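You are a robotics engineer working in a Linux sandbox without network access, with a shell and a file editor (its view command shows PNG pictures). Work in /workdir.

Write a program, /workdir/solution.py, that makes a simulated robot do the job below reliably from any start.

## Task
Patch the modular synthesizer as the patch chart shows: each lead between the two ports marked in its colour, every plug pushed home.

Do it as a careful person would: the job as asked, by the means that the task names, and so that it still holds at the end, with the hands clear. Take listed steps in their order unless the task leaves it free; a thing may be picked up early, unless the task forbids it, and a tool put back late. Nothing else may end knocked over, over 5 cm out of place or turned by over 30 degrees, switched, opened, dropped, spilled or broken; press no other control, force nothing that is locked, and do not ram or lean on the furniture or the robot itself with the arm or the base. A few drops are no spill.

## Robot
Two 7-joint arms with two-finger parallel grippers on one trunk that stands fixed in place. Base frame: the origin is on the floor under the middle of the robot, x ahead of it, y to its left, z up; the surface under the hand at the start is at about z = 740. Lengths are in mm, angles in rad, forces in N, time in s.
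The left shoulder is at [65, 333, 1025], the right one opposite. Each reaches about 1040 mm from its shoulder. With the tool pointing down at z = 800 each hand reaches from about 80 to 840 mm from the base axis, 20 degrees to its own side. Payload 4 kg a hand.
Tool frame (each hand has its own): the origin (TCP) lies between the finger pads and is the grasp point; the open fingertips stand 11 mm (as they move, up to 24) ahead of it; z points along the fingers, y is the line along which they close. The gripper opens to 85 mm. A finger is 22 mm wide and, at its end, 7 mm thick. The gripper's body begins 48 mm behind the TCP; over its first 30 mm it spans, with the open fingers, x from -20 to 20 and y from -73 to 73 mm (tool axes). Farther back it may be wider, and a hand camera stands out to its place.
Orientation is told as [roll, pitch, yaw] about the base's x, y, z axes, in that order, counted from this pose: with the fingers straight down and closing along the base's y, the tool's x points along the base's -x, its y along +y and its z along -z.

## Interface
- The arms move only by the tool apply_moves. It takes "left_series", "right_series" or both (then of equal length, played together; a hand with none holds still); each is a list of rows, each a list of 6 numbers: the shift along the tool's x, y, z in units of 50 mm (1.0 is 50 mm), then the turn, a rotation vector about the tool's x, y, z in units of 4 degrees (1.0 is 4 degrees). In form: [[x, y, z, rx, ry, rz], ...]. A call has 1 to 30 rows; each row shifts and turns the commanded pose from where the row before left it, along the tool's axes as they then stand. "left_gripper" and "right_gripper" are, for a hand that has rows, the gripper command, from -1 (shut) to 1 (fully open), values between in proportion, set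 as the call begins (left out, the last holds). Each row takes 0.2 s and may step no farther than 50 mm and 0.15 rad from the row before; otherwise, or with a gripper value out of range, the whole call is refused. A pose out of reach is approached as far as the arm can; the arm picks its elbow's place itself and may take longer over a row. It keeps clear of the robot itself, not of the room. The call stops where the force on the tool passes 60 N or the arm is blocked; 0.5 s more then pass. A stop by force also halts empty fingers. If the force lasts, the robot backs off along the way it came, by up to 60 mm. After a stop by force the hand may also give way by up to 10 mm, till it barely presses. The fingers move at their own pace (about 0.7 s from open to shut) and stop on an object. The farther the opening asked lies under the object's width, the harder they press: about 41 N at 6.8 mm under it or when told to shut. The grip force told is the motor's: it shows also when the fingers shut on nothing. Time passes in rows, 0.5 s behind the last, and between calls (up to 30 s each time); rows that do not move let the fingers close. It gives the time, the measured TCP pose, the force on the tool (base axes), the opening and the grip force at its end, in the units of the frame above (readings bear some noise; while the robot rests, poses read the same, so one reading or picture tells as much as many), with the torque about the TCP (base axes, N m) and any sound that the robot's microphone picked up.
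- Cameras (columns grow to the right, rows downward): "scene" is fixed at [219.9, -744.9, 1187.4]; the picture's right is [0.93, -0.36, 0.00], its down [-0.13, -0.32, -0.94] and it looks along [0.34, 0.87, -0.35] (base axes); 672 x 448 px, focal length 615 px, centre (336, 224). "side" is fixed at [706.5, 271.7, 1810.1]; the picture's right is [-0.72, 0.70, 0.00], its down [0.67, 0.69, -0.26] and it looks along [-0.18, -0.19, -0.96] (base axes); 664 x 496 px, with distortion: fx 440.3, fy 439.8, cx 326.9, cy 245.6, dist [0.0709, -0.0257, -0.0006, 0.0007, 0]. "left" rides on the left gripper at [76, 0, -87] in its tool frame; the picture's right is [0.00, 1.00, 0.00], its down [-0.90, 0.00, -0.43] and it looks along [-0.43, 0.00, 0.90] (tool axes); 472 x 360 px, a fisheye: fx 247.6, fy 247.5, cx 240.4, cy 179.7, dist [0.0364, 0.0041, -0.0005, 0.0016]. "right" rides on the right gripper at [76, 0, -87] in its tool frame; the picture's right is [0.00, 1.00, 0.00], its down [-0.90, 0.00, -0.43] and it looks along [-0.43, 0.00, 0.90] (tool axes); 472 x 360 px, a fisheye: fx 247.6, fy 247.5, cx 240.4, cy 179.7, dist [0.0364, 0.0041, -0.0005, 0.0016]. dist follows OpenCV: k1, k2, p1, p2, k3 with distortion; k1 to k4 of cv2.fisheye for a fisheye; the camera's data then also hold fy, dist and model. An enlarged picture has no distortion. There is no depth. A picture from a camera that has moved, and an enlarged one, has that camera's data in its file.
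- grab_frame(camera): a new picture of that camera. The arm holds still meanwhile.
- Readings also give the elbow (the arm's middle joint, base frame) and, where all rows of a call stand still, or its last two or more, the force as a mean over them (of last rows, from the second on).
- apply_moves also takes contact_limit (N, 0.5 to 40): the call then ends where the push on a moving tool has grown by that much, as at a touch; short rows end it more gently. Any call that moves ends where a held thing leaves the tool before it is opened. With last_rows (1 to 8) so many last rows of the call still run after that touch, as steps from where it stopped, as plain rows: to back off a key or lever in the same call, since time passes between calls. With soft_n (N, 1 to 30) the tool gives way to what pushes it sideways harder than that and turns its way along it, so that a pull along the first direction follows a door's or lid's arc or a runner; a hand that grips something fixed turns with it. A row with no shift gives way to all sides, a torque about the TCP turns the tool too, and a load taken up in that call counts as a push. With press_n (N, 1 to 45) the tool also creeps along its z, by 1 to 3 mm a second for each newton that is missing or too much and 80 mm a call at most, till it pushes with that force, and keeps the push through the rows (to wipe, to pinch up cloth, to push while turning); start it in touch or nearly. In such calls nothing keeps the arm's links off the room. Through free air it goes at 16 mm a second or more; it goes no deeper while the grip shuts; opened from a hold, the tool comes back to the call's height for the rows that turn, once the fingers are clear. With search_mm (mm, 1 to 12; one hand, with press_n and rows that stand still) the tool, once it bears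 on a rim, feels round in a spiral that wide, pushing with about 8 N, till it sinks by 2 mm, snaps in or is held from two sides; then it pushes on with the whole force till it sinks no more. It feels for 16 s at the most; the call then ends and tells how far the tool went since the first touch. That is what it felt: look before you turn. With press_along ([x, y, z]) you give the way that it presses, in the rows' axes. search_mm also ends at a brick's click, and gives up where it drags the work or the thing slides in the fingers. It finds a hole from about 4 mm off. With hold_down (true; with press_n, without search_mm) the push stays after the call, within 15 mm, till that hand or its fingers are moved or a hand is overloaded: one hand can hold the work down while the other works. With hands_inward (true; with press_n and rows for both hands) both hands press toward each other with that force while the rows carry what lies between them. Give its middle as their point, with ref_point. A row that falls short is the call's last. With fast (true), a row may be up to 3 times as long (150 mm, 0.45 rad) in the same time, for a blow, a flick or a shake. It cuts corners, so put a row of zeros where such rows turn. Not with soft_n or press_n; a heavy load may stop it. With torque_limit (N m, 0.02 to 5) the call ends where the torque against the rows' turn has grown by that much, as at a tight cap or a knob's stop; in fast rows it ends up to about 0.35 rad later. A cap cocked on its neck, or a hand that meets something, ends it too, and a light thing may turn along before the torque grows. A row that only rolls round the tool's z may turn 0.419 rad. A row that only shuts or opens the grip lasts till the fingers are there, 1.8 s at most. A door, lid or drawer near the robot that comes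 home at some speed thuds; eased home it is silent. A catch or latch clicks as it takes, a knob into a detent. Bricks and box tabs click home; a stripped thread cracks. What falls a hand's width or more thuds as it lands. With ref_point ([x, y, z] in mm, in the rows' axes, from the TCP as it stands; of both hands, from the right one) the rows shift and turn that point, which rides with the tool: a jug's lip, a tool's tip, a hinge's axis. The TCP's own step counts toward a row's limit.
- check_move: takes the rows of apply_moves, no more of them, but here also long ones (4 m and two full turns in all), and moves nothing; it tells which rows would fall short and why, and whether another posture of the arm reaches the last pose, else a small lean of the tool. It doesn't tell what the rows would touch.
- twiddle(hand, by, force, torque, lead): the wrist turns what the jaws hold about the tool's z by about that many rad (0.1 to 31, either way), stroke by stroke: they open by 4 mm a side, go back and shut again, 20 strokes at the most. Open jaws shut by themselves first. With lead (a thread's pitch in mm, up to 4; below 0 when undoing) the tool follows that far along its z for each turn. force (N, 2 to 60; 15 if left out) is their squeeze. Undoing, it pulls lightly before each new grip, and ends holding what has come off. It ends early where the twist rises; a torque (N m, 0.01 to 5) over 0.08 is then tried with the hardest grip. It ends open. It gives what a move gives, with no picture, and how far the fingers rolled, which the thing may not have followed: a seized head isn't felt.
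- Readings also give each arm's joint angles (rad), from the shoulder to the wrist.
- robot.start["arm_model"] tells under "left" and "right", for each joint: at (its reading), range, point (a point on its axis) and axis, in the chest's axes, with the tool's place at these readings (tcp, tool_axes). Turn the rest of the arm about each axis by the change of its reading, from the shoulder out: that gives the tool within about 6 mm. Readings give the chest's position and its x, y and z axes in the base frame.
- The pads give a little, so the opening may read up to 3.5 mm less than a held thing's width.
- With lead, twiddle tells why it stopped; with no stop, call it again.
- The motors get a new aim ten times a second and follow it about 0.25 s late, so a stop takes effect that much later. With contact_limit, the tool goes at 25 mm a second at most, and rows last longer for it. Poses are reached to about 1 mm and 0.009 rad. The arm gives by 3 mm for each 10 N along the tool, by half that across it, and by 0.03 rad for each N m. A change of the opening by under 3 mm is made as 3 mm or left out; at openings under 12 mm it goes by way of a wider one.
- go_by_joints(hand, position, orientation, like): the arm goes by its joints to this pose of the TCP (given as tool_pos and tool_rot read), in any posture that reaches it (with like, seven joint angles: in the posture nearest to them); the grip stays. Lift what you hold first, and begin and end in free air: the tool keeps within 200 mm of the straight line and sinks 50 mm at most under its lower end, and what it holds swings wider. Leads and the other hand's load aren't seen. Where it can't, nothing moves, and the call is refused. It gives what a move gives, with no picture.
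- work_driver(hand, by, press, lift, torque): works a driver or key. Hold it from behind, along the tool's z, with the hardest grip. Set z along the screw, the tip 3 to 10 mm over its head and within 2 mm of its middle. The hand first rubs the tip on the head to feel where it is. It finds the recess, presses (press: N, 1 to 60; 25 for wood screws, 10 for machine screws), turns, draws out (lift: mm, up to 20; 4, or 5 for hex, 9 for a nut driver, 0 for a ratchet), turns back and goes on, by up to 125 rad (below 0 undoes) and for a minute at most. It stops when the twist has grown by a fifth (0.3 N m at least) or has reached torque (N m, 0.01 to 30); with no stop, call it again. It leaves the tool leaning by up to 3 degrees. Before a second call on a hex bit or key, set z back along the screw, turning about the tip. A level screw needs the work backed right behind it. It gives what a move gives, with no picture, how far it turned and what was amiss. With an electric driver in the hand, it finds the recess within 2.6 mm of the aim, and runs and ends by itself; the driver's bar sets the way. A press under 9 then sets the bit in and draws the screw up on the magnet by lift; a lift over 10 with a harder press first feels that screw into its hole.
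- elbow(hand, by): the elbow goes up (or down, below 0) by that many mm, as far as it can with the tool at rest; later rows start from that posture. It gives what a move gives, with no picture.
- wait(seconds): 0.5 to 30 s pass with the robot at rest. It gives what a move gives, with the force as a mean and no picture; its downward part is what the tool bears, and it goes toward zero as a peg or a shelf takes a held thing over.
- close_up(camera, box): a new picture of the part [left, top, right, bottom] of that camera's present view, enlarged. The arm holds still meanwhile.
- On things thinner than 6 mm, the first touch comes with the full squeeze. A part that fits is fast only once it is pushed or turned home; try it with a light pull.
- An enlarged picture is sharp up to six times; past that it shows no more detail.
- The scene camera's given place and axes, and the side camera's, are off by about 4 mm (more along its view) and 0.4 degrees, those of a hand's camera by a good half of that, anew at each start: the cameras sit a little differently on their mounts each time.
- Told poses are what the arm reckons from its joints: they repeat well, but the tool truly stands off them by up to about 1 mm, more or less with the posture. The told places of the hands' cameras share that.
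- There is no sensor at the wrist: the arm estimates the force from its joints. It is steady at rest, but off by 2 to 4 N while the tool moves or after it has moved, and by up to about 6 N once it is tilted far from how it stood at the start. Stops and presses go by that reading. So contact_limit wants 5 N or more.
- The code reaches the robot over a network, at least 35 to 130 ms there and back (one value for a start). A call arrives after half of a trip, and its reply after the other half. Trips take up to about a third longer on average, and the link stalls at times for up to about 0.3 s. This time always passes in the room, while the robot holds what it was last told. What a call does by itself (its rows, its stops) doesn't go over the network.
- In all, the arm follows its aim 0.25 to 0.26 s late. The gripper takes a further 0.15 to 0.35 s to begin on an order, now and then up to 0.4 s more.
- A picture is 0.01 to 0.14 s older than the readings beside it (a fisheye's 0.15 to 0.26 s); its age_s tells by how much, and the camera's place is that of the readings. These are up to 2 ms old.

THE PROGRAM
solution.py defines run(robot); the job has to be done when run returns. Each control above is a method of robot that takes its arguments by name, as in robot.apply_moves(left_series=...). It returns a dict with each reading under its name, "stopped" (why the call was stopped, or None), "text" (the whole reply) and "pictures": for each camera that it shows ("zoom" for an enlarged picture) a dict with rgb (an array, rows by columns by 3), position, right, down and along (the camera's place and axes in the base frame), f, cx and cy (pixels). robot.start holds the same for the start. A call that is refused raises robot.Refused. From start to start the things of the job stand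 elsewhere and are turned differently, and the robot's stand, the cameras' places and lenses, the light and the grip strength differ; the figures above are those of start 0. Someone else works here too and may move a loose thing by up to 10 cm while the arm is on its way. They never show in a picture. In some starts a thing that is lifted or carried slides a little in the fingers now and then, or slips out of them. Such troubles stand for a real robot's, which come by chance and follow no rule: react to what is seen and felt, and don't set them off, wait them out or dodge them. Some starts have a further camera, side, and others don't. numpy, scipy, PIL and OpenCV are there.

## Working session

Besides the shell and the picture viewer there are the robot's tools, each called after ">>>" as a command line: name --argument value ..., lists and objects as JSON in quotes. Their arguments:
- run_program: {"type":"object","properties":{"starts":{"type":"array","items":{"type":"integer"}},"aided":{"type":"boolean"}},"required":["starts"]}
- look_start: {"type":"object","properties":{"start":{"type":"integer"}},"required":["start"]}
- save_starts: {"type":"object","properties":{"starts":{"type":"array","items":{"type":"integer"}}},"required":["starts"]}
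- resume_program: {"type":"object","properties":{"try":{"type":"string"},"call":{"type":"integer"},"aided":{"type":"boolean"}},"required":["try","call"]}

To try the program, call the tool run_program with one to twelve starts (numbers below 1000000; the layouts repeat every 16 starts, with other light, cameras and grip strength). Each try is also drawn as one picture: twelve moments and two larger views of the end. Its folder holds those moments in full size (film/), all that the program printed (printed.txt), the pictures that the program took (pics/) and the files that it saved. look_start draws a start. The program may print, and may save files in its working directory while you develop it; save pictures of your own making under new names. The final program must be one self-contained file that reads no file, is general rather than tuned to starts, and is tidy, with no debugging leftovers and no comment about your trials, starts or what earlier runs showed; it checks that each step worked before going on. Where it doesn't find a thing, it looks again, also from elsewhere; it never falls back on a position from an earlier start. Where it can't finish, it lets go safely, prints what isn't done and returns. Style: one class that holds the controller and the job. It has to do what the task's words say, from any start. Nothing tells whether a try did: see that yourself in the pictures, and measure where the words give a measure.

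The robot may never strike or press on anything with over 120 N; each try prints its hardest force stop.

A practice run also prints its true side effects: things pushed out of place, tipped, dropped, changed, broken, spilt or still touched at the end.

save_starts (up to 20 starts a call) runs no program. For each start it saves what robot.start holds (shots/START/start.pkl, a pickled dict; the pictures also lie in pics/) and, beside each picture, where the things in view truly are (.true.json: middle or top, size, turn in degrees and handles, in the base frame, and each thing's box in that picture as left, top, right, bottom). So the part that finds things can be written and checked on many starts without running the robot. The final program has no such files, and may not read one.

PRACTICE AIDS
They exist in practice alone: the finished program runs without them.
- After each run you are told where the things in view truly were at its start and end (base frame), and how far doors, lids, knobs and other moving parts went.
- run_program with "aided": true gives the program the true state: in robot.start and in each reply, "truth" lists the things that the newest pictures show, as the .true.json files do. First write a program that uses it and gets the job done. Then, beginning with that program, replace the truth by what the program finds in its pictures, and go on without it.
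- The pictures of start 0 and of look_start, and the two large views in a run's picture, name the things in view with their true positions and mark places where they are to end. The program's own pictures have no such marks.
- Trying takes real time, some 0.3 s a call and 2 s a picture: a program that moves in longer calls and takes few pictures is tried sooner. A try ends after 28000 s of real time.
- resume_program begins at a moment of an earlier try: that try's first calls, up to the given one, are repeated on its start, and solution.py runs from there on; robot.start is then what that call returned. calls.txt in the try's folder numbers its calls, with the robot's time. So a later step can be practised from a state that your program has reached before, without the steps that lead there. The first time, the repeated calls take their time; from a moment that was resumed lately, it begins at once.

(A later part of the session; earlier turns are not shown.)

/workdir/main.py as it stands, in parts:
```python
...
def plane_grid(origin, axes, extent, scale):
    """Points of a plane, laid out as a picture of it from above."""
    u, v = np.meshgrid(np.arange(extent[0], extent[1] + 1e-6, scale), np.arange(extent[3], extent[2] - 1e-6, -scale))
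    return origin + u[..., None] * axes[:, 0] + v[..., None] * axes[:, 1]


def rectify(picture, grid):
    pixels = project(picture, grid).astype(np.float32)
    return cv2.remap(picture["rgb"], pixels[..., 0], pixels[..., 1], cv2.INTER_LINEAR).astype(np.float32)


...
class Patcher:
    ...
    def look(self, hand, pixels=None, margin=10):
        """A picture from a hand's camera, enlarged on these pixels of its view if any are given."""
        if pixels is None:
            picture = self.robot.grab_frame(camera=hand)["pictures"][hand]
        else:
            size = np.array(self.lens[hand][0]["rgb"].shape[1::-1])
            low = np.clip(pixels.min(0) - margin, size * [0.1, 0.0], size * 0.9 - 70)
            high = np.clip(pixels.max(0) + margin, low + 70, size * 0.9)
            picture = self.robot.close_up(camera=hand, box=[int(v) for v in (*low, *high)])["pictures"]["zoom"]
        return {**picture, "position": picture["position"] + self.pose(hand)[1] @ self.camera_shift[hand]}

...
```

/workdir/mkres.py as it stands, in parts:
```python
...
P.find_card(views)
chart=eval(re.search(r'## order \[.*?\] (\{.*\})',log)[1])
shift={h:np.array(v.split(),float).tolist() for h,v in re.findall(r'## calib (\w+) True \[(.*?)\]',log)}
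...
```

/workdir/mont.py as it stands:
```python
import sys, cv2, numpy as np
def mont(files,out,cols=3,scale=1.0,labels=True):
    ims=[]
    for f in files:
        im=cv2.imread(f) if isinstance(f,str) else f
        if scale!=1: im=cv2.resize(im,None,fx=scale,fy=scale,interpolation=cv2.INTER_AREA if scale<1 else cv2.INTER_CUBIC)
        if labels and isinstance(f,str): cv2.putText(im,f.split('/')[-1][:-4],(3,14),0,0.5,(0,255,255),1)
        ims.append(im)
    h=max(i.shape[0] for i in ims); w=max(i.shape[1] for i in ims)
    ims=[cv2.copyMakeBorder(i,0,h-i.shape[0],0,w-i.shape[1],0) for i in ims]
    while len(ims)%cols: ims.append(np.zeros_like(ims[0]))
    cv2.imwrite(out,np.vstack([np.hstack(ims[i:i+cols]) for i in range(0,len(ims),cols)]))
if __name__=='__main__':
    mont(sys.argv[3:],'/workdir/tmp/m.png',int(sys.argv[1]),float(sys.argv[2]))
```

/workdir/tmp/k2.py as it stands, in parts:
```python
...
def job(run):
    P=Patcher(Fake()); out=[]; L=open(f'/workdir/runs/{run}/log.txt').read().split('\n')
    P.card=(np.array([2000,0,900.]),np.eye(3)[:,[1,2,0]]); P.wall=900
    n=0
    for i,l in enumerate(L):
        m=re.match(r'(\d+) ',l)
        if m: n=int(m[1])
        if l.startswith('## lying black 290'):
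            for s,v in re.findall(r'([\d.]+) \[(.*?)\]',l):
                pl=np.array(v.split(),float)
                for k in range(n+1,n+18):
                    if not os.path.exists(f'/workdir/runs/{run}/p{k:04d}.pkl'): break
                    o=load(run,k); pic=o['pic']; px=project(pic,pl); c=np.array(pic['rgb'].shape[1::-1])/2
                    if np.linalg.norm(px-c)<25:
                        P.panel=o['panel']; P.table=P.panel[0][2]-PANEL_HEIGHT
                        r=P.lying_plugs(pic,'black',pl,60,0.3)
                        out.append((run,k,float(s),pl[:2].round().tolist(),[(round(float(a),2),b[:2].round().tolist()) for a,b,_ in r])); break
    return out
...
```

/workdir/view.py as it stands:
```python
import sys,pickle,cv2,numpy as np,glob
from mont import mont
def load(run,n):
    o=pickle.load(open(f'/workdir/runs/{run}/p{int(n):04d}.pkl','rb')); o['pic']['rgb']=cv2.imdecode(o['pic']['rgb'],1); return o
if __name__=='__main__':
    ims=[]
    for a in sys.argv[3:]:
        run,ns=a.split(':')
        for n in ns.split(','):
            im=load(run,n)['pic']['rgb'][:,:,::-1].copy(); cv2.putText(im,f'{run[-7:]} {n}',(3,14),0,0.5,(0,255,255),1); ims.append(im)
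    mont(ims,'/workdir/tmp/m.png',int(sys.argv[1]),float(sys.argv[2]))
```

View /workdir/tmp/m.png

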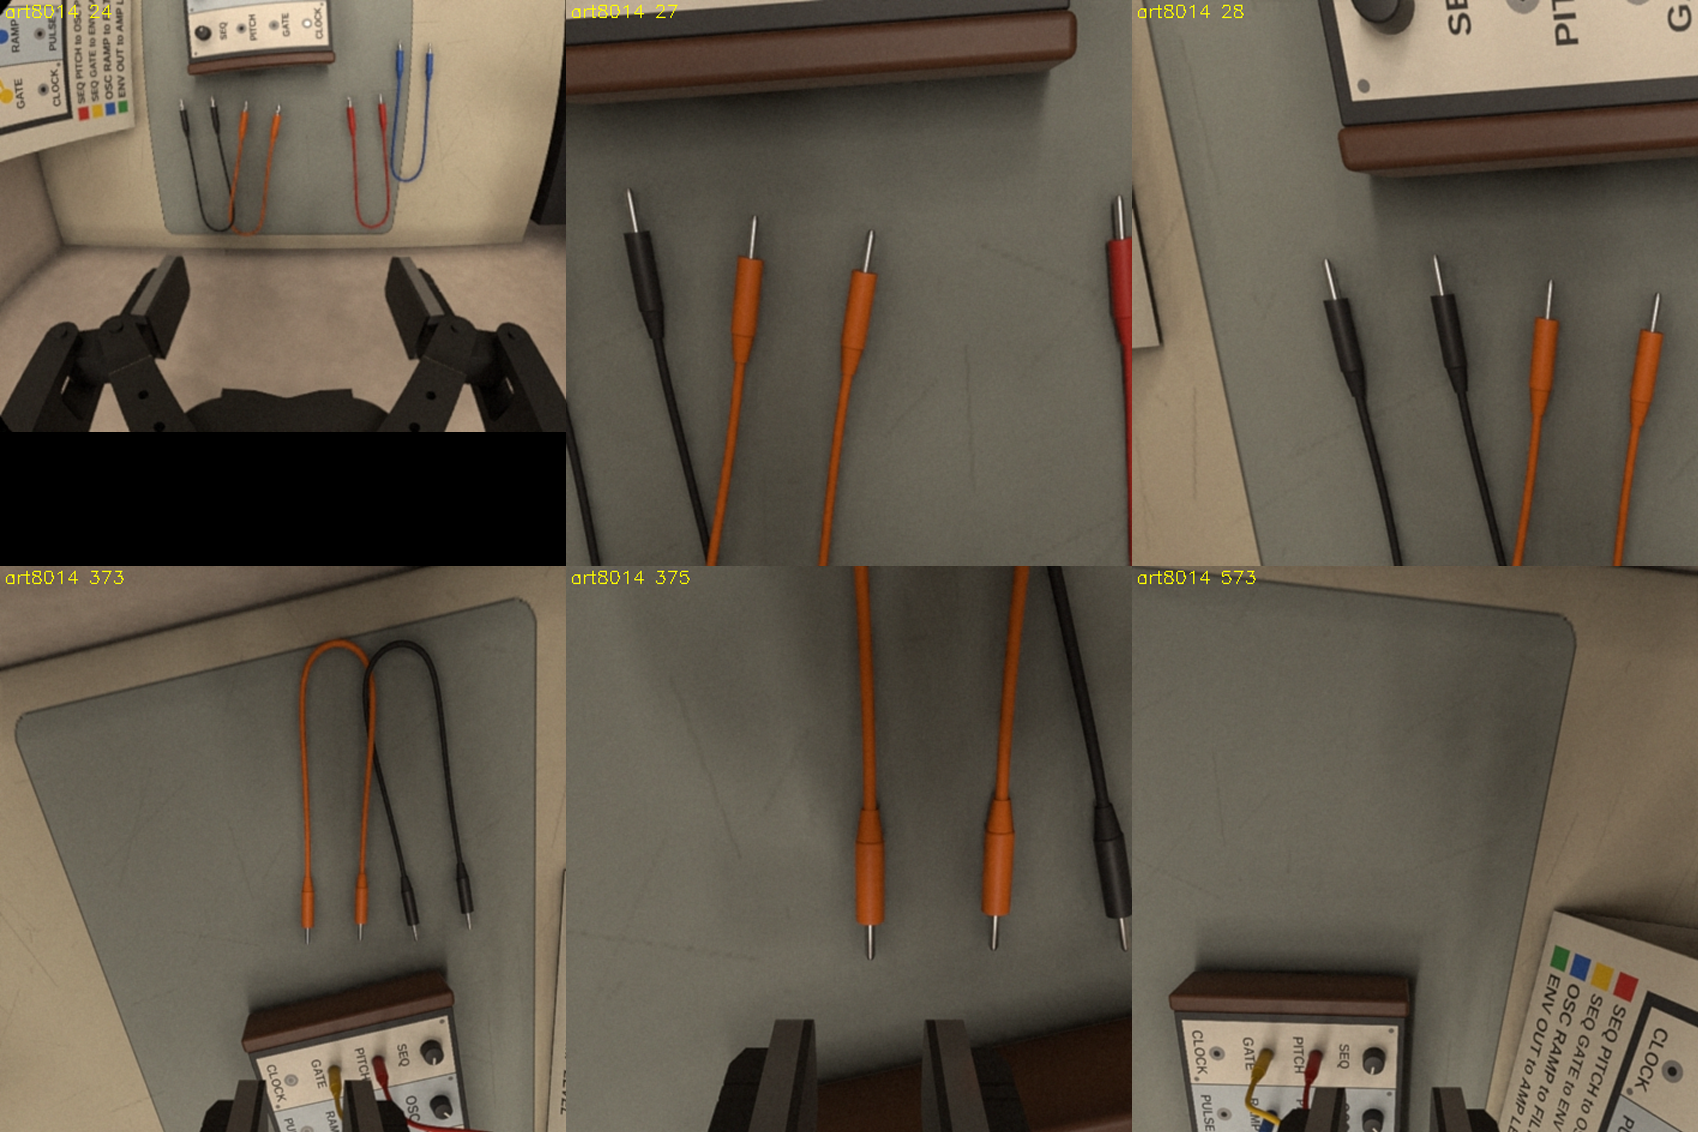

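```bash
cd /workdir; for d in runs/0{3[89],4[69]}_start*; do s=${d##*start}; echo "$((s%16)) $d $(grep TROUBLE $d/log.txt | sed 's/## TROUBLE the //' | sort | uniq -c | sed 's/  */ /g' | cut -c1-45 | tr '\n' ';')"; done | sort -n | cut -c1-220
```

```text
0 runs/039_start6000 
0 runs/046_start7008 
1 runs/038_start5009 
1 runs/046_start7009 
1 runs/049_start8001  3 lead slipped out of the left hand; 3 lead slipped out of the right hand; 1 purple lead is no longer where it was;
2 runs/038_start5010 
2 runs/046_start7010 
3 runs/038_start5011 
3 runs/046_start7011 
4 runs/038_start5012 
4 runs/039_start6004  1 green lead is no longer where it was; 9 green lead lay out of the fingers' reach; 1 green lead on the table was missed;
4 runs/046_start7012  1 fingers came down on something beside the ;
4 runs/049_start8004  1 lead slipped out of the right hand;
5 runs/039_start6005 
5 runs/046_start7013 
6 runs/038_start5014 
6 runs/039_start6006  1 black lead is no longer where it was; 1 orange lead is no longer where it was; 4 orange plug hangs out of the fingers' reac;
6 runs/039_start6022  1 black lead is no longer where it was; 4 black lead lay out of the fingers' reach;
6 runs/046_start7014 
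6 runs/049_start8006  18 black lead is no longer where it was; 1 green lead is no longer where it was; 17 green lead was not found on the table;
7 runs/039_start6007 
7 runs/046_start7015 
8 runs/039_start6008 
8 runs/046_start7000 
9 runs/039_start6009 
9 runs/049_start8009  1 lead slipped out of the left hand;
10 runs/039_start6010  1 lead slipped out of the right hand;
11 runs/038_start5019 
11 runs/049_start8011  1 lead slipped out of the left hand; 1 lead slipped out of the right hand;
12 runs/039_start6012  3 black lead is no longer where it was; 3 black lead lay out of the fingers' reach;
12 runs/046_start7004  2 black lead by the wall was missed; 1 black lead is no longer where it was; 15 left arm found no way;
12 runs/049_start8012  2 black lead by the wall was missed; 1 black lead is no longer where it was; 1 lead slipped out of the left hand; 2 lead slipped out of the right hand;
13 runs/038_start5021 
13 runs/039_start6013 
13 runs/046_start7005  1 black lead is no longer where it was; 1 orange lead is no longer where it was;
13 runs/049_start8013  1 lead slipped out of the left hand;
14 runs/039_start6014 
14 runs/049_start8014  17 black lead by the wall was missed; 1 black lead is no longer where it was; 1 lead slipped out of the right hand; 1 orange plug did not go home;
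15 runs/038_start5023 
15 runs/046_start7007  2 lead slipped out of the right hand;
```

```bash
cd /workdir/tmp; cat > lay.py <<'E'
from off import *
from view import load
import glob,re,os
best={}
for d in sorted(glob.glob('/workdir/runs/0[34]*_start*')):
    s=int(d.split('start')[-1]); 
    if not os.path.exists(d+'/log.txt'): continue
    L=open(d+'/log.txt').read().split('\n')
    if not any('## panel' in l for l in L): continue
    ns=[]
    seenwall=False
    for i,l in enumerate(L):
        if l.startswith('## order'): break
        if 'grab_frame' in l and i+1<len(L) and (L[i+1].startswith('## wall') or L[i+1].startswith('## lying')): ns.append(int(l.split()[0]))
    if len(ns)>=2: best[s%16]=(os.path.basename(d),ns[:2])
ims=[]
for k in sorted(best):
    run,ns=best[k]
    g=plane_grid(np.array([0,0,742.]),np.eye(3),(380,860,-330,580),1.6)
    a=[rectify(load(run,n)['pic'],g) for n in ns]
    im=np.where(g[...,1:2]>130,a[0],a[1]); im=np.clip(im*140/np.median(im),0,255).astype(np.uint8)[:,:,::-1].copy()
    cv2.putText(im,f'{k} {run[-9:]}',(3,14),0,0.5,(0,255,255),1); ims.append(im)
print(best)
mont(ims[:8],'/workdir/tmp/m.png',4,1.3); mont(ims[8:],'/workdir/tmp/m2.png',4,1.3)
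E
python3 lay.py; cat off.py | head -30
```

```text
{10: ('039_start6010', [24, 31]), 11: ('049_start8011', [24, 31]), 12: ('049_start8012', [24, 32]), 14: ('049_start8014', [24, 31]), 1: ('049_start8001', [24, 31]), 2: ('046_start7010', [24, 31]), 3: ('046_start7011', [23, 30]), 4: ('049_start8004', [24, 31]), 6: ('049_start8006', [24, 31]), 13: ('049_start8013', [24, 31]), 15: ('046_start7007', [23, 30]), 0: ('046_start7008', [24, 31]), 5: ('046_start7013', [24, 31]), 7: ('046_start7015', [24, 31]), 8: ('046_start7000', [23, 30]), 9: ('049_start8009', [24, 31])}
import sys,pickle,time,math; sys.path.insert(0,'/workdir')
import numpy as np, cv2
np.set_printoptions(suppress=True,linewidth=200)
from main import *
from mont import mont
class Fake:
    def __init__(s): s.start=pickle.load(open('/workdir/shots/0/start.pkl','rb')); s.Refused=ValueError
def L(i,n): return pickle.load(open(f'/workdir/data/{i}/{n}.pkl','rb'))
```

View /workdir/tmp/m.png

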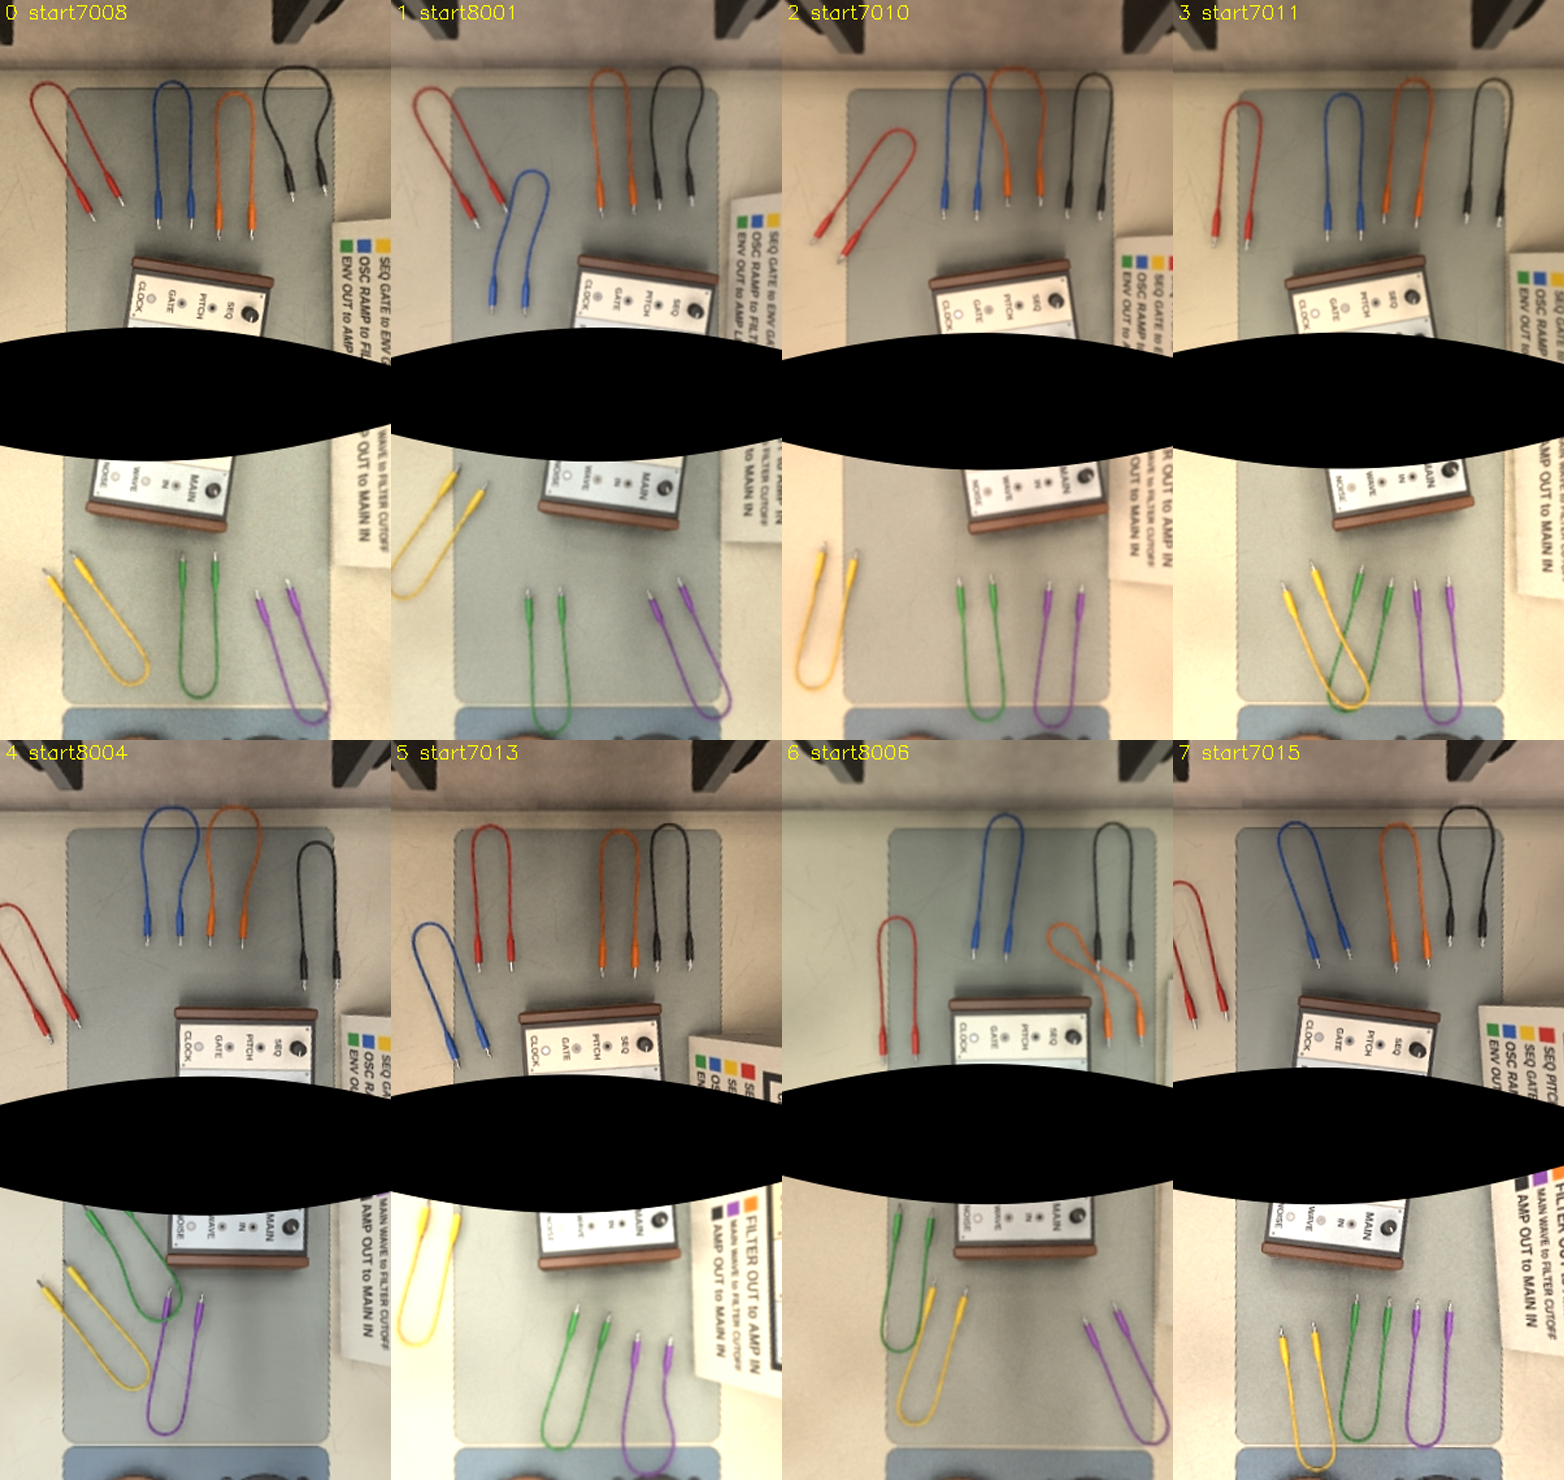

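View /workdir/tmp/m2.png

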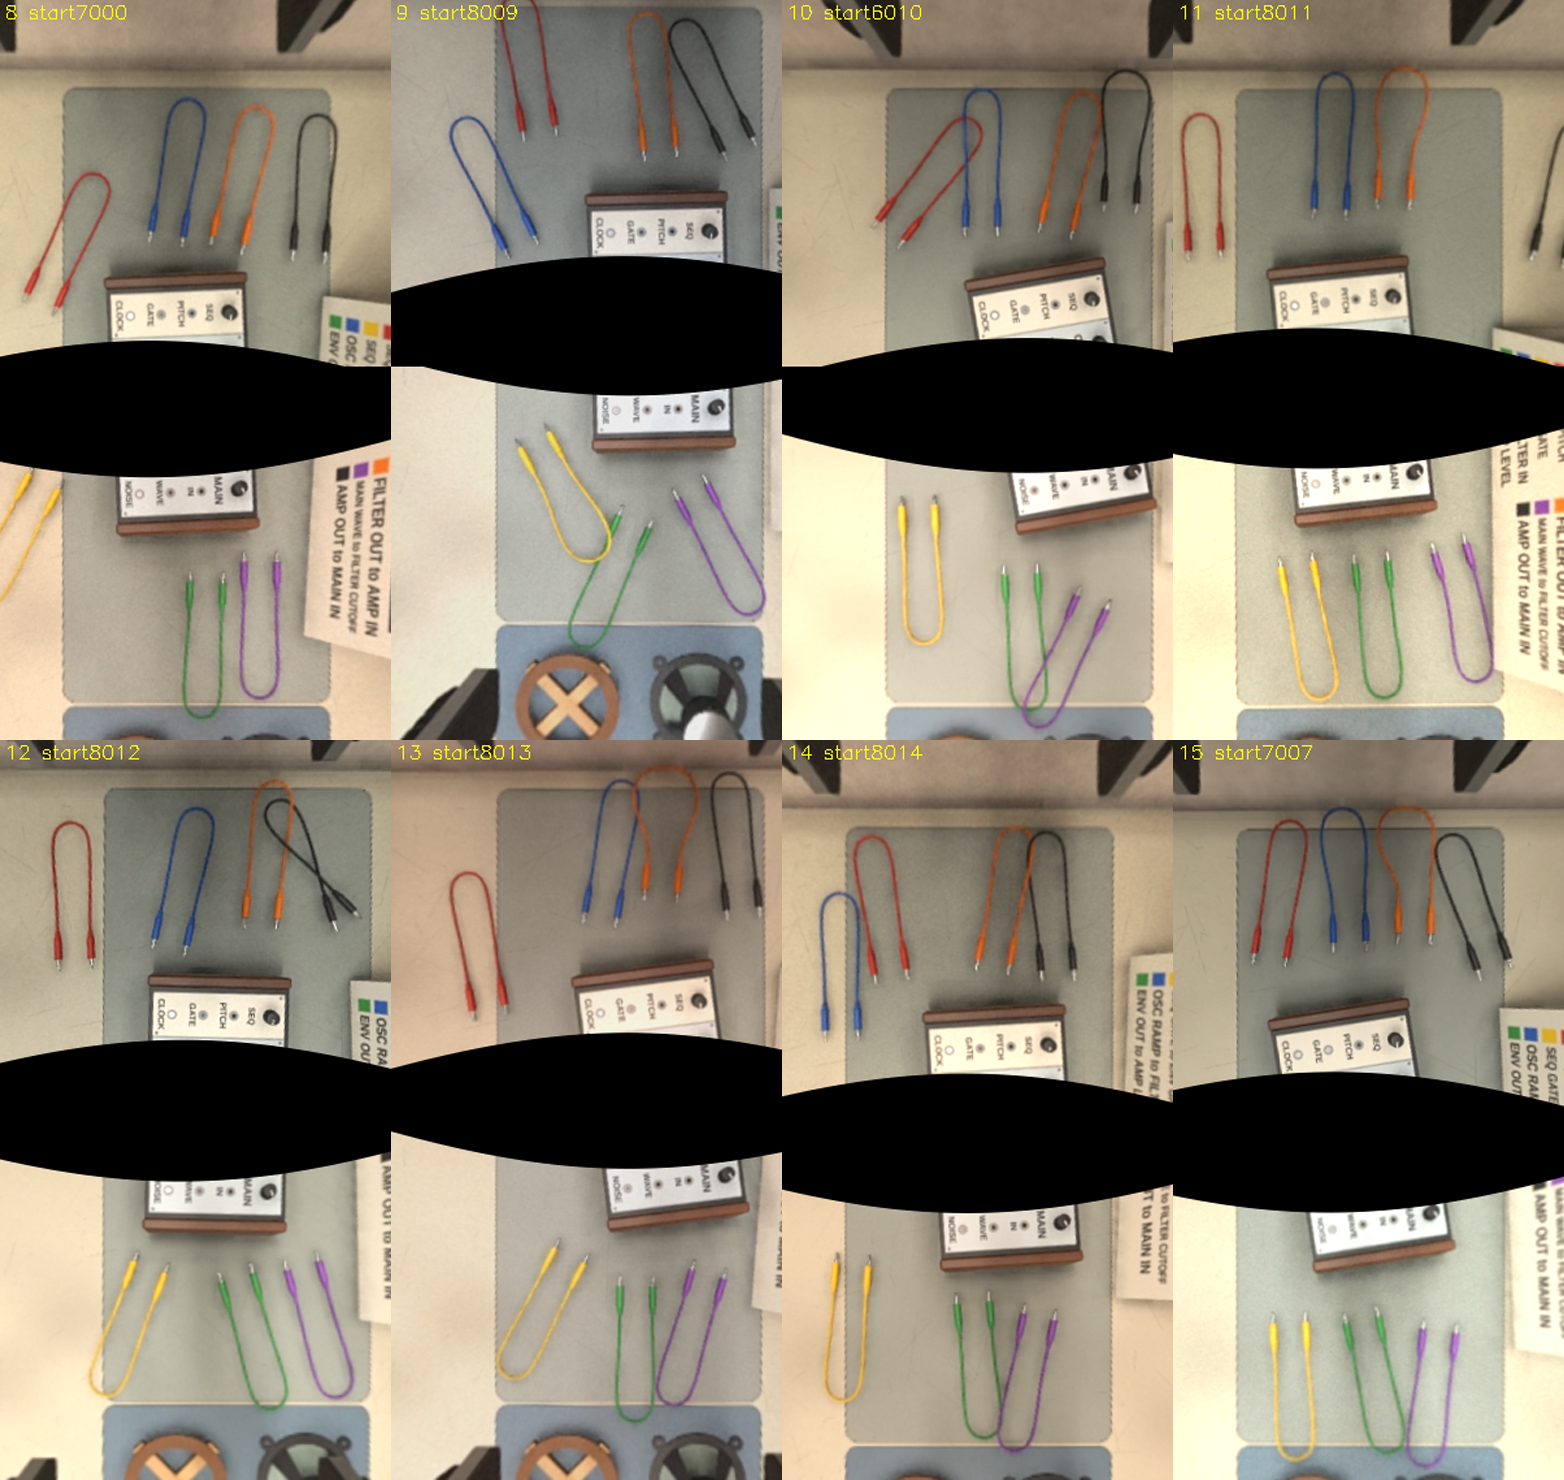

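```bash
cd /workdir; cat dev.py; cat mkres.py; cat mk.sh; for r in 049_start8012 049_start8006 046_start7005 046_start7004; do echo == $r; grep -n "STEP orange\|STEP blue\|STEP purple\|STEP yellow" runs/$r/log.txt | grep "'left': None, 'right': None"; done
```

```text
# ---- dev harness
import pickle, time as _time, traceback
np.set_printoptions(suppress=True, linewidth=200, precision=1)
ONLY = None
FORCE = {}
SAVE = True
CAP = 10
DROP = 0
class Logged:
    def __init__(s, robot): s.r = robot; s.start = robot.start; s.Refused = robot.Refused; s.n = 0; s.log = open('log.txt', 'w'); s.truth = None; s.last = robot.start
    def __getattr__(s, name):
        def f(**k):
            s.n += 1
            try: o = getattr(s.r, name)(**k)
            except s.Refused as e: s.log.write(f"{s.n} REFUSED {name} {e} {k if name != 'apply_moves' else ''}\n"); raise
            if o.get('truth'): s.truth = o['truth']
            if name in ('grab_frame', 'close_up'):
                s.log.write(f"{s.n} {name} {k}\n")
            else:
                s.last = o
                t = f"{s.n} t{o['time_s']:.0f} {name[:5]}"
                for h in SIDE:
                    if h + '_series' in k or k.get('hand') == h:
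                        q = np.array(o[h + '_joint angles']); r = np.array(s.start['arm_model'][h]['range']); m = np.minimum(q - r[:, 0], r[:, 1] - q)
                        t += f" |{h[0]} n{len(k.get(h + '_series', []))} {np.round(o[h + '_tool_pos'], 1)} w{o[h + '_width']} F{np.round(o[h + '_wrist_force'])} q{np.round(q, 1)} el{np.round(o[h + '_elbow'])}" + (f" MARGIN j{m.argmin() + 1} {m.min():.2f}" if m.min() < 0.15 else '')
                ex = [l for l in o['text'].split('\n') if l and not l.startswith(('left', 'right', 'chest', 'time_s'))]
                s.log.write(t + ' ' + ' / '.join(ex) + '\n')
            s.log.flush()
            return o
        return f
def note(P, *a):
    t = ' '.join(str(x) for x in a); P.robot.log.write('## ' + t + '\n'); P.robot.log.flush()
def tplugs(P, colour):
    return [(np.array(t['centre']), t.get('tilt')) for t in P.robot.truth or [] if t['name'] == colour + ' plug']
def near(P, colour, place):
    T = tplugs(P, colour)
    if not T: return 'no truth'
    c, tilt = min(T, key=lambda t: np.linalg.norm(t[0] - place)); return f'err {place - c} tilt {tilt}'
class Dev(Patcher):
    dice = None
    def call(s, control, **k):
        if s.dice is None: s.dice = np.random.default_rng(int(abs(np.sum(s.state['left_tool_pos']) * 1000 + np.sum(s.state['right_tool_pos']) * 77)))
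        for h in SIDE:
            if DROP and s.hold[h] and (k.get('hand') == h or h + '_series' in k) and not {'press_n', 'contact_limit'} & set(k) and s.pose(h)[0][2] > 835 and s.dice.random() < DROP:
                note(s, 'DROP', h, s.hold, [f.name for f in traceback.extract_stack()[-8:-1] if f.name not in ('noted', 'attempt', 'next_step')])
                for g in (-0.6, -1): s.robot.apply_moves(**{h + '_series': [[0.0] * 6] * 4, h + '_gripper': g})
                break
        return super().call(control, **k)
    def look(s, hand, pixels=None, margin=10):
        p = super().look(hand, pixels, margin)
        if SAVE: pickle.dump({'pic': {**p, 'rgb': cv2.imencode('.png', p['rgb'])[1]}, 'pose': s.pose(hand), 'panel': s.panel, 'truth': s.robot.truth, 'hand': hand}, open(f'p{s.robot.n:04d}.pkl', 'wb'))
        return p
    def calibrate(s, hand):
        r = super().calibrate(hand); note(s, 'calib', hand, r, s.camera_shift[hand]); return r
    def find_panel(s):
        super().find_panel(); note(s, 'panel', s.panel[0], round(s.panel_yaw(), 1), np.degrees(s.panel[1][:2, 2]))
        if SAVE: np.save('map.npy', s.panel_map)
    def plan_order(s, chart):
        r = super().plan_order(chart); note(s, 'order', r, chart); return [c for c in r if not ONLY or c in ONLY]
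    def lying_plugs(s, picture, colour, middle, reach, least):
        r = super().lying_plugs(picture, colour, middle, reach, least)
        if r: note(s, 'lying', colour, reach, *[f'{a:.2f} {b} {near(s, colour, b + 1.5 * c)};' for a, b, c in r])
        return r
    def choose_grasp(s, hand, colour, middle, close):
        t = _time.time(); g = super().choose_grasp(hand, colour, middle, close)
        note(s, 'grasp', f"c{g.cost:.1f} {'NO ' if g.barred else ''}behind {g.behind} {g.place[:2]} lean{np.degrees(g.pose[1][2, :2]).round()}"); return g
    def held_ahead(s, hand, colour):
        r = super().held_ahead(hand, colour); p, a = s.pose(hand); T = tplugs(s, colour); n = p + a @ PLUG_IN_TOOL
        note(s, 'ahead', colour, r, *[f'true {(c - n) @ unit(a[:, 2] * [1, 1, 0]):.1f} dz {(c - n)[2]:.1f} tilt {t}' for c, t in T if np.linalg.norm(c - n) < 20]); return r
    def touch_down(s, hand, ease):
        r = super().touch_down(hand, ease); note(s, 'touch', round(r, 1)); return r
    def find_wall(s, picture):
        super().find_wall(picture); note(s, 'wall', s.wall, s.wall - s.panel[0][1], 'card', s.card[0])
    def dangling_plug(s, hand, colour):
        r = super().dangling_plug(hand, colour); note(s, 'dangling', r[0], 'lean', np.degrees(r[1][:2]), round(s.plug_scores(r[2], r[0][None], r[1][None])[0], 2), near(s, colour, r[0] + 1.5 * r[1])); return r
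    def register(s, hand, jack):
        r = super().register(hand, jack); note(s, 'register', hand, jack, r and round(r, 1), s.on_panel(JACKS[jack]), np.degrees(s.panel[1][:2, 2])); return r
    def line_up(s, hand, jack):
        r = super().line_up(hand, jack); note(s, 'azimuth', r); return r
    def standing(s, picture, jack, colour):
        r = super().standing(picture, jack, colour); note(s, 'standing', jack, colour, round(r[0], 2), r[1], round(float(r[2]), 2)); return r
    def seat(s, hand, jack, colour, azimuth):
        s.aim = s.at_jack(jack, azimuth); return super().seat(hand, jack, colour, azimuth)
    def press(s, hand, rows, force, **k):
        r = super().press(hand, rows, force, **k); note(s, 'press', force, 'rock' if 'ref_point' in k else 'search', r, 'off', s.pose(hand)[0] - s.aim[0]); return r
    def next_step(s, colour, pair):
        note(s, 'STEP', colour, s.hold); s.colour = colour; super().next_step(colour, pair)
    troubles = 0
    def attempt(s, step, *a):
        def noted(*a):
            try: step(*a)
            except (RuntimeError, s.robot.Refused) as e: note(s, 'TROUBLE', e); s.troubles += 1; raise
        if s.troubles > CAP: raise SystemError('too many troubles')
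        return super().attempt(noted, *a)
def run(robot):
    P = Dev(Logged(robot)); t = _time.time()
    try: P.work()
    except Exception: traceback.print_exc(file=P.robot.log); traceback.print_exc()
    print('seated', len(P.seated), 'sim', P.state['time_s'], 'real', round(_time.time() - t))
"""usage: mkres.py run call "['black']" ["extra python, P is the controller"]: solution.py that goes on from that call."""
import sys,re,pickle,base64,zlib,glob,numpy as np
sys.path.insert(0,'/workdir/tmp')
from off import *
from view import load
run,call,todo=sys.argv[1],int(sys.argv[2]),eval(sys.argv[3]); extra=sys.argv[4] if len(sys.argv)>4 else ''
log=open(f'runs/{run}/log.txt').read(); ns=sorted(int(f[-8:-4]) for f in glob.glob(f'runs/{run}/p0*.pkl'))
P=Patcher(Fake()); first=[n for n in ns if load(run,n)['panel']][0]; P.panel=load(run,first)['panel']; P.table=P.panel[0][2]-PANEL_HEIGHT
views=[(pic,q) for n in ns if n<26 for pic in [load(run,n)['pic']] if pic.get('model')!='fisheye' for q,v in P.chart_diagrams(pic) if P.chart_marks(v)]
P.find_card(views)
chart=eval(re.search(r'## order \[.*?\] (\{.*\})',log)[1])
shift={h:np.array(v.split(),float).tolist() for h,v in re.findall(r'## calib (\w+) True \[(.*?)\]',log)}
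panel=load(run,[n for n in ns if n<=call][-1])['panel']
st=dict(panel=[a.tolist() for a in panel],card=[a.tolist() for a in P.card],table=float(P.table),wall=float(re.search(r'## wall ([\d.]+)',log)[1]),chart=chart,shift=shift,
        map=base64.b64encode(zlib.compress((np.load(f'runs/{run}/map.npy')*500).astype(np.uint8).tobytes())).decode(),shape=np.load(f'runs/{run}/map.npy').shape)
open('solution.py','w').write(open('main.py').read()+open('dev.py').read()+f'''
ST={st!r}
def run(robot):
    import base64, zlib
    robot.start['pictures'] = {{h: robot.grab_frame(camera=h)['pictures'][h] for h in SIDE}}
    P = Dev(Logged(robot)); t = _time.time(); todo = {todo!r}
    P.panel = tuple(map(np.array, ST['panel'])); P.card = tuple(map(np.array, ST['card'])); P.table = ST['table']; P.wall = ST['wall']; P.chart = ST['chart']
    P.camera_shift = {{h: np.array(v) for h, v in ST['shift'].items()}}
    P.panel_map = np.frombuffer(zlib.decompress(base64.b64decode(ST['map'])), np.uint8).reshape(ST['shape']).astype(np.float32) / 500
    P.seated = {{j: c for c, p in P.chart.items() if c not in todo for j in p}}
    try:
{chr(10).join("        "+l for l in (extra or "for c in todo: P.patch(c, P.chart[c])").split(chr(10)))}
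    except Exception: traceback.print_exc(file=P.robot.log); traceback.print_exc()
    print('seated', len(P.seated), 'sim', P.state['time_s'], 'real', round(_time.time() - t))
''')
#!/bin/bash
# usage: mk.sh [python list for ONLY]
cd /workdir; cat main.py dev.py > solution.py
[ -n "$1" ] && sed -i "s/^ONLY = None/ONLY = $1/" solution.py
python3 -m py_compile solution.py
== 049_start8012
171:## STEP yellow {'left': None, 'right': None}
277:## STEP blue {'left': None, 'right': None}
417:## STEP purple {'left': None, 'right': None}
517:## STEP orange {'left': None, 'right': None}
== 049_start8006
156:## STEP yellow {'left': None, 'right': None}
259:## STEP blue {'left': None, 'right': None}
362:## STEP purple {'left': None, 'right': None}
465:## STEP orange {'left': None, 'right': None}
== 046_start7005
164:## STEP yellow {'left': None, 'right': None}
276:## STEP blue {'left': None, 'right': None}
388:## STEP purple {'left': None, 'right': None}
492:## STEP orange {'left': None, 'right': None}
504:## STEP orange {'left': None, 'right': None}
== 046_start7004
163:## STEP yellow {'left': None, 'right': None}
283:## STEP blue {'left': None, 'right': None}
393:## STEP purple {'left': None, 'right': None}
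500:## STEP orange {'left': None, 'right': None}
```

```bash
cd /workdir; python3 mkres.py 049_start8014 381 "['orange','green','black']" "P.swing('right', [400, 90, 900], pointing(52, 25))
box = around(np.array([620, 400, 800.]), [230, 100, 90])
P.zoom('right', box)
p, a = P.pose('left')
for z in (30, 60, 100, 140, 180, 220, 260, 300, 340, 400):
    P.move('left', p + z * UP, a, step=25); P.zoom('right', box)
P.swing('left', [420, 318, 1165], a); P.zoom('right', box)
for _ in range(3): P.call('wait', seconds=20); P.zoom('right', box)"
```

```text
(no output)
```

>>> resume_program --try "049_start8014" --call 381

```text
start 8014: the program ran to its end; ended at 786 s after 32 calls; force stops 0; side effects: ms orange a is still touched; picture: runs/050_start8014/film.png
truly, at the start (base frame, mm): red lead middle [496.0, 397.0, 742.0]; red plug middle [491.0, 301.0, 744.0], turned 45.0 degrees; red plug middle [530.0, 308.0, 744.0], turned 153.0 degrees; yellow lead middle [457.0, -169.0, 742.0]; yellow plug middle [446.0, -74.0, 744.0], turned 150.0 degrees; yellow plug middle [486.0, -78.0, 744.0], turned 21.0 degrees; blue lead middle [450.0, 327.0, 742.0]; blue plug middle [433.0, 232.0, 744.0], turned 38.0 degrees; blue plug middle [473.0, 234.0, 744.0], turned 146.0 degrees; green lead middle [624.0, -216.0, 742.0]; green plug middle [596.0, -125.0, 744.0], turned 132.0 degrees; green plug middle [636.0, -121.0, 744.0], turned 25.0 degrees; orange lead middle [657.0, 408.0, 743.0]; orange plug middle [621.0, 318.0, 744.0], turned 166.0 degrees; orange plug middle [660.0, 314.0, 745.0], turned -173.0 degrees; purple lead middle [675.0, -232.0, 744.0]
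truly, at the end (base frame, mm): red lead middle [683.0, 196.0, 881.0]; red plug middle [657.0, 163.0, 801.0], turned -145.0 degrees; red plug middle [654.0, 211.0, 801.0], turned 134.0 degrees; yellow lead middle [662.0, 167.0, 884.0]; yellow plug middle [621.0, 209.0, 801.0], turned -28.0 degrees; yellow plug middle [660.0, 115.0, 800.0], turned 55.0 degrees; blue lead middle [666.0, 122.0, 884.0]; blue plug middle [624.0, 161.0, 800.0], turned -144.0 degrees; blue plug middle [663.0, 68.0, 801.0], turned 174.0 degrees; green lead middle [624.0, -216.0, 742.0]; green plug middle [596.0, -125.0, 744.0], turned 132.0 degrees; green plug middle [636.0, -121.0, 744.0], turned 27.0 degrees; orange lead middle [428.0, 395.0, 1028.0]; orange plug middle [420.0, 319.0, 1143.0], turned 3.0 degrees; orange plug middle [442.0, 399.0, 864.0], turned 59.0 degrees; purple lead middle [667.0, 20.0, 874.0]
seated 8 sim 785.9 real 69
```

```bash
cd /workdir; ns=$(ls runs/050_start8014/p0*.pkl | sed 's/.*p0*\([0-9]*\).pkl/\1/' | tr '\n' ',' | sed 's/,$//'); echo $ns; python3 view.py 4 0.9 050_start8014:$ns
```

```text
2,4,6,8,10,12,14,16,18,20,22,24,26,28,30
```

View /workdir/tmp/m.png

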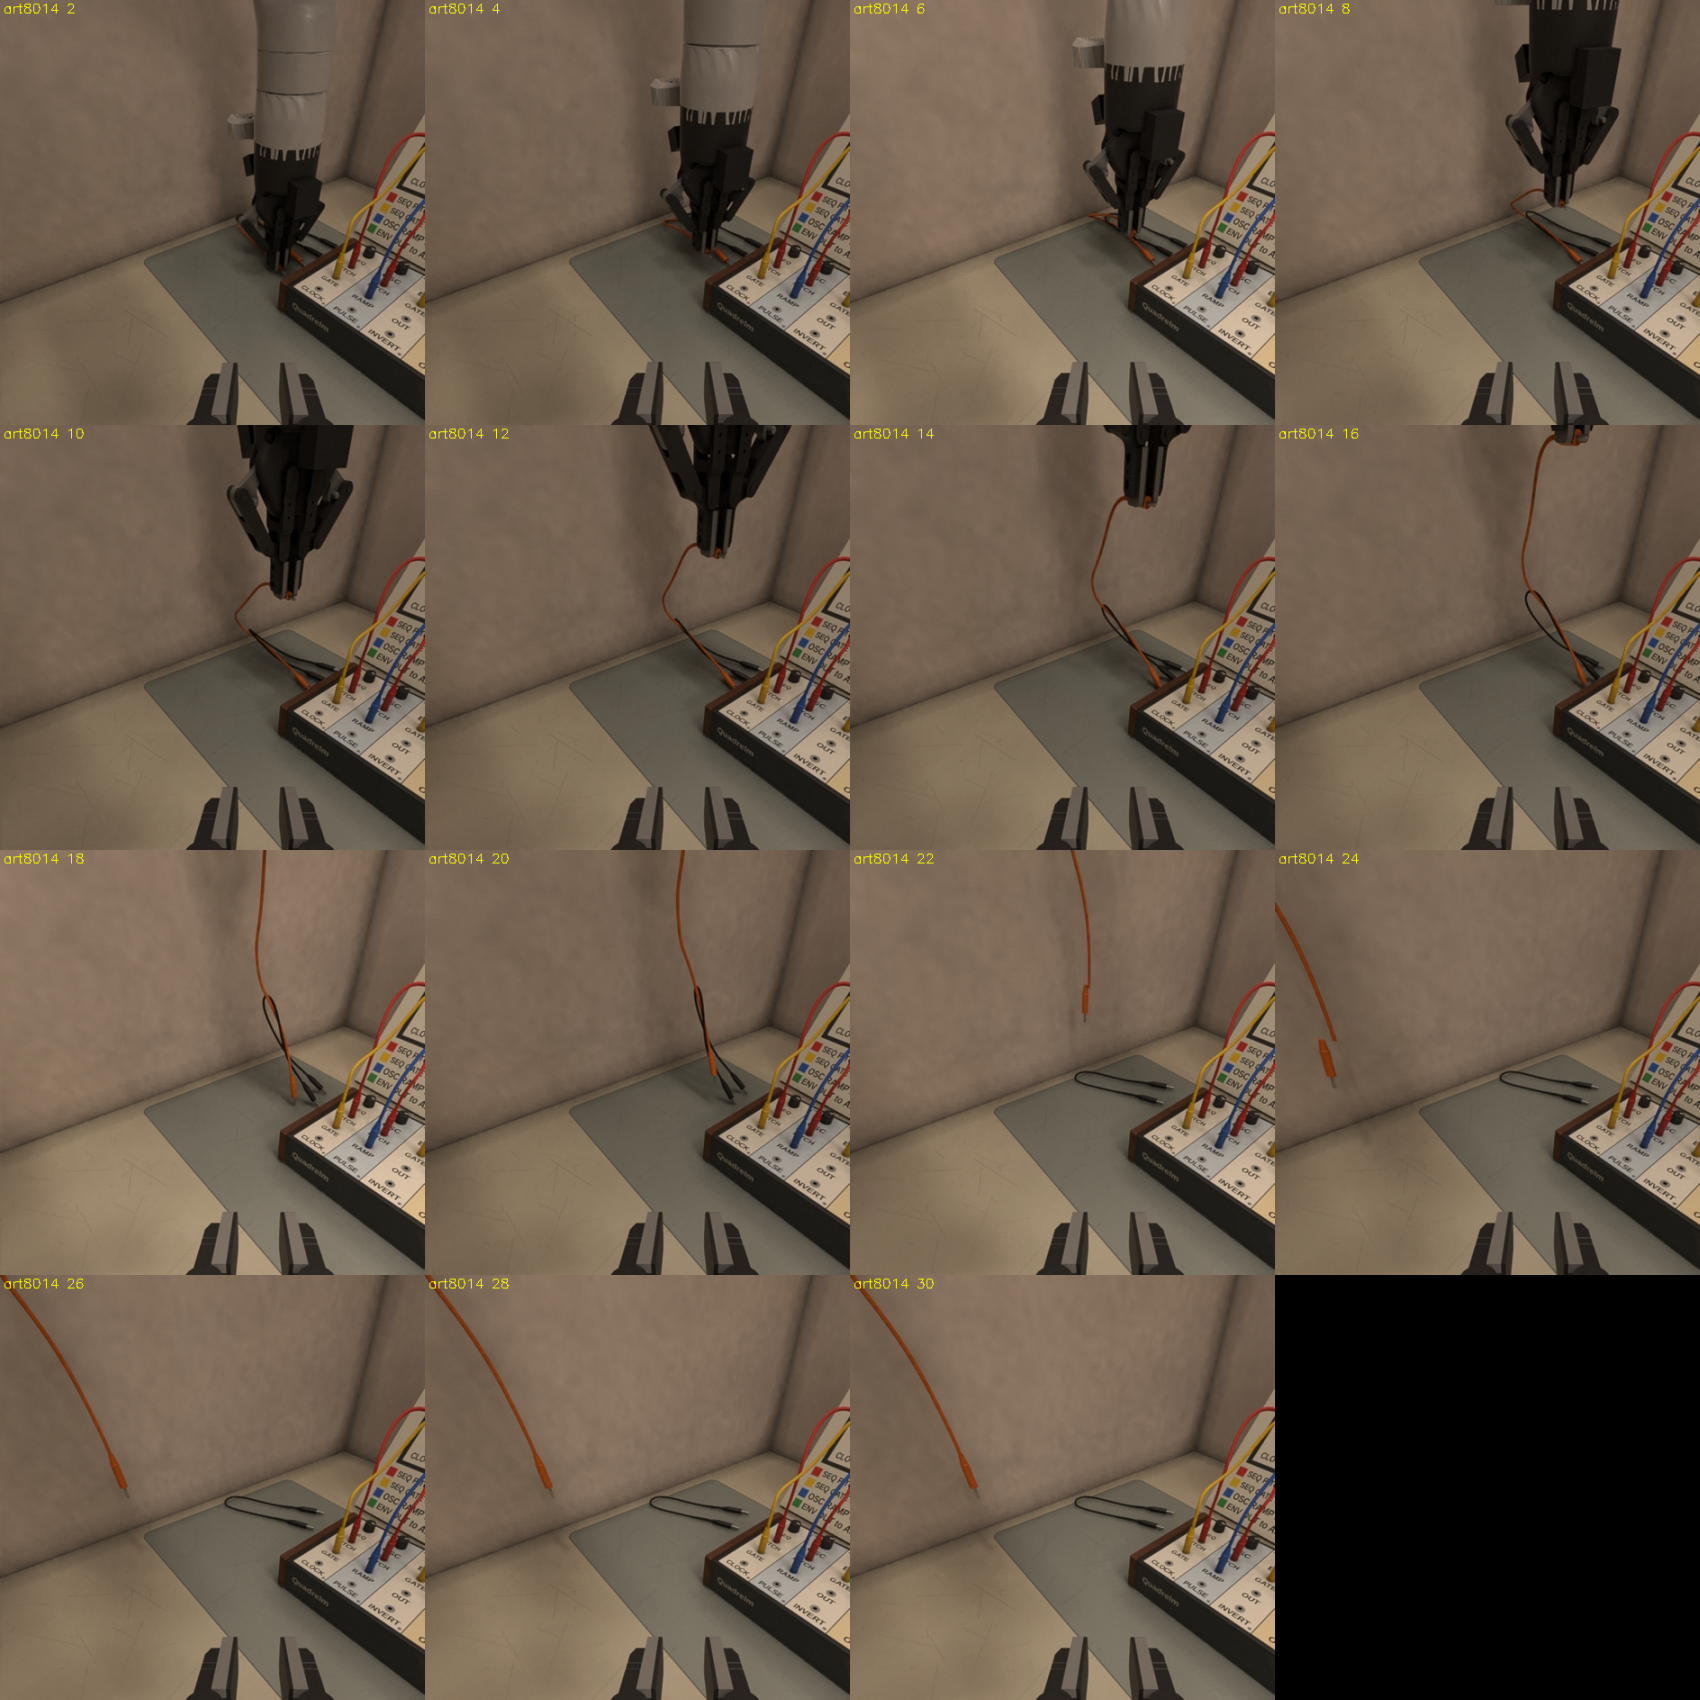

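```bash
cd /workdir; python3 mkres.py 049_start8014 381 "['orange','green','black']" "P.swing('right', [400, 90, 900], pointing(52, 25))
box = around(np.array([620, 400, 800.]), [230, 100, 90])
p, a = P.pose('left')
P.move('left', p + 59 * UP, a, step=12)
P.move('left', [620.6, 320.2, 1165], a, step=30); P.zoom('right', box)
for _ in range(3):
    P.call('wait', seconds=0.5); P.zoom('right', box)
for _ in range(3):
    P.play({'left': [[0, 0, s * 0.6, 0, 0, 0] for s in (1, -1) * 3]}); P.zoom('right', box)
P.swing('left', [420, 318, 1165], a); P.zoom('right', box)
P.call('wait', seconds=20); P.zoom('right', box)"
```

```text
(no output)
```

>>> resume_program --try "049_start8014" --call 381

```text
start 8014: the program ran to its end; ended at 746 s after 22 calls; force stops 0; side effects: ms orange a is still touched; picture: runs/051_start8014/film.png
truly, at the start (base frame, mm): red lead middle [496.0, 397.0, 742.0]; red plug middle [491.0, 301.0, 744.0], turned 45.0 degrees; red plug middle [530.0, 308.0, 744.0], turned 153.0 degrees; yellow lead middle [457.0, -169.0, 742.0]; yellow plug middle [446.0, -74.0, 744.0], turned 150.0 degrees; yellow plug middle [486.0, -78.0, 744.0], turned 21.0 degrees; blue lead middle [450.0, 327.0, 742.0]; blue plug middle [433.0, 232.0, 744.0], turned 38.0 degrees; blue plug middle [473.0, 234.0, 744.0], turned 146.0 degrees; green lead middle [624.0, -216.0, 742.0]; green plug middle [596.0, -125.0, 744.0], turned 132.0 degrees; green plug middle [636.0, -121.0, 744.0], turned 25.0 degrees; orange lead middle [657.0, 408.0, 743.0]; orange plug middle [621.0, 318.0, 744.0], turned 166.0 degrees; orange plug middle [660.0, 314.0, 745.0], turned -173.0 degrees; purple lead middle [675.0, -232.0, 744.0]
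truly, at the end (base frame, mm): red lead middle [683.0, 196.0, 881.0]; red plug middle [657.0, 163.0, 801.0], turned -145.0 degrees; red plug middle [654.0, 211.0, 801.0], turned 134.0 degrees; yellow lead middle [662.0, 167.0, 884.0]; yellow plug middle [621.0, 209.0, 801.0], turned -28.0 degrees; yellow plug middle [660.0, 115.0, 800.0], turned 55.0 degrees; blue lead middle [666.0, 122.0, 884.0]; blue plug middle [624.0, 161.0, 800.0], turned -144.0 degrees; blue plug middle [663.0, 68.0, 801.0], turned 174.0 degrees; green lead middle [624.0, -216.0, 742.0]; green plug middle [596.0, -125.0, 744.0], turned 132.0 degrees; green plug middle [636.0, -121.0, 744.0], turned 27.0 degrees; orange lead middle [428.0, 395.0, 1028.0]; orange plug middle [420.0, 319.0, 1144.0], turned -17.0 degrees; orange plug middle [442.0, 399.0, 865.0], turned 61.0 degrees; purple lead middle [667.0, 20.0, 874.0]
seated 8 sim 745.9 real 46
```

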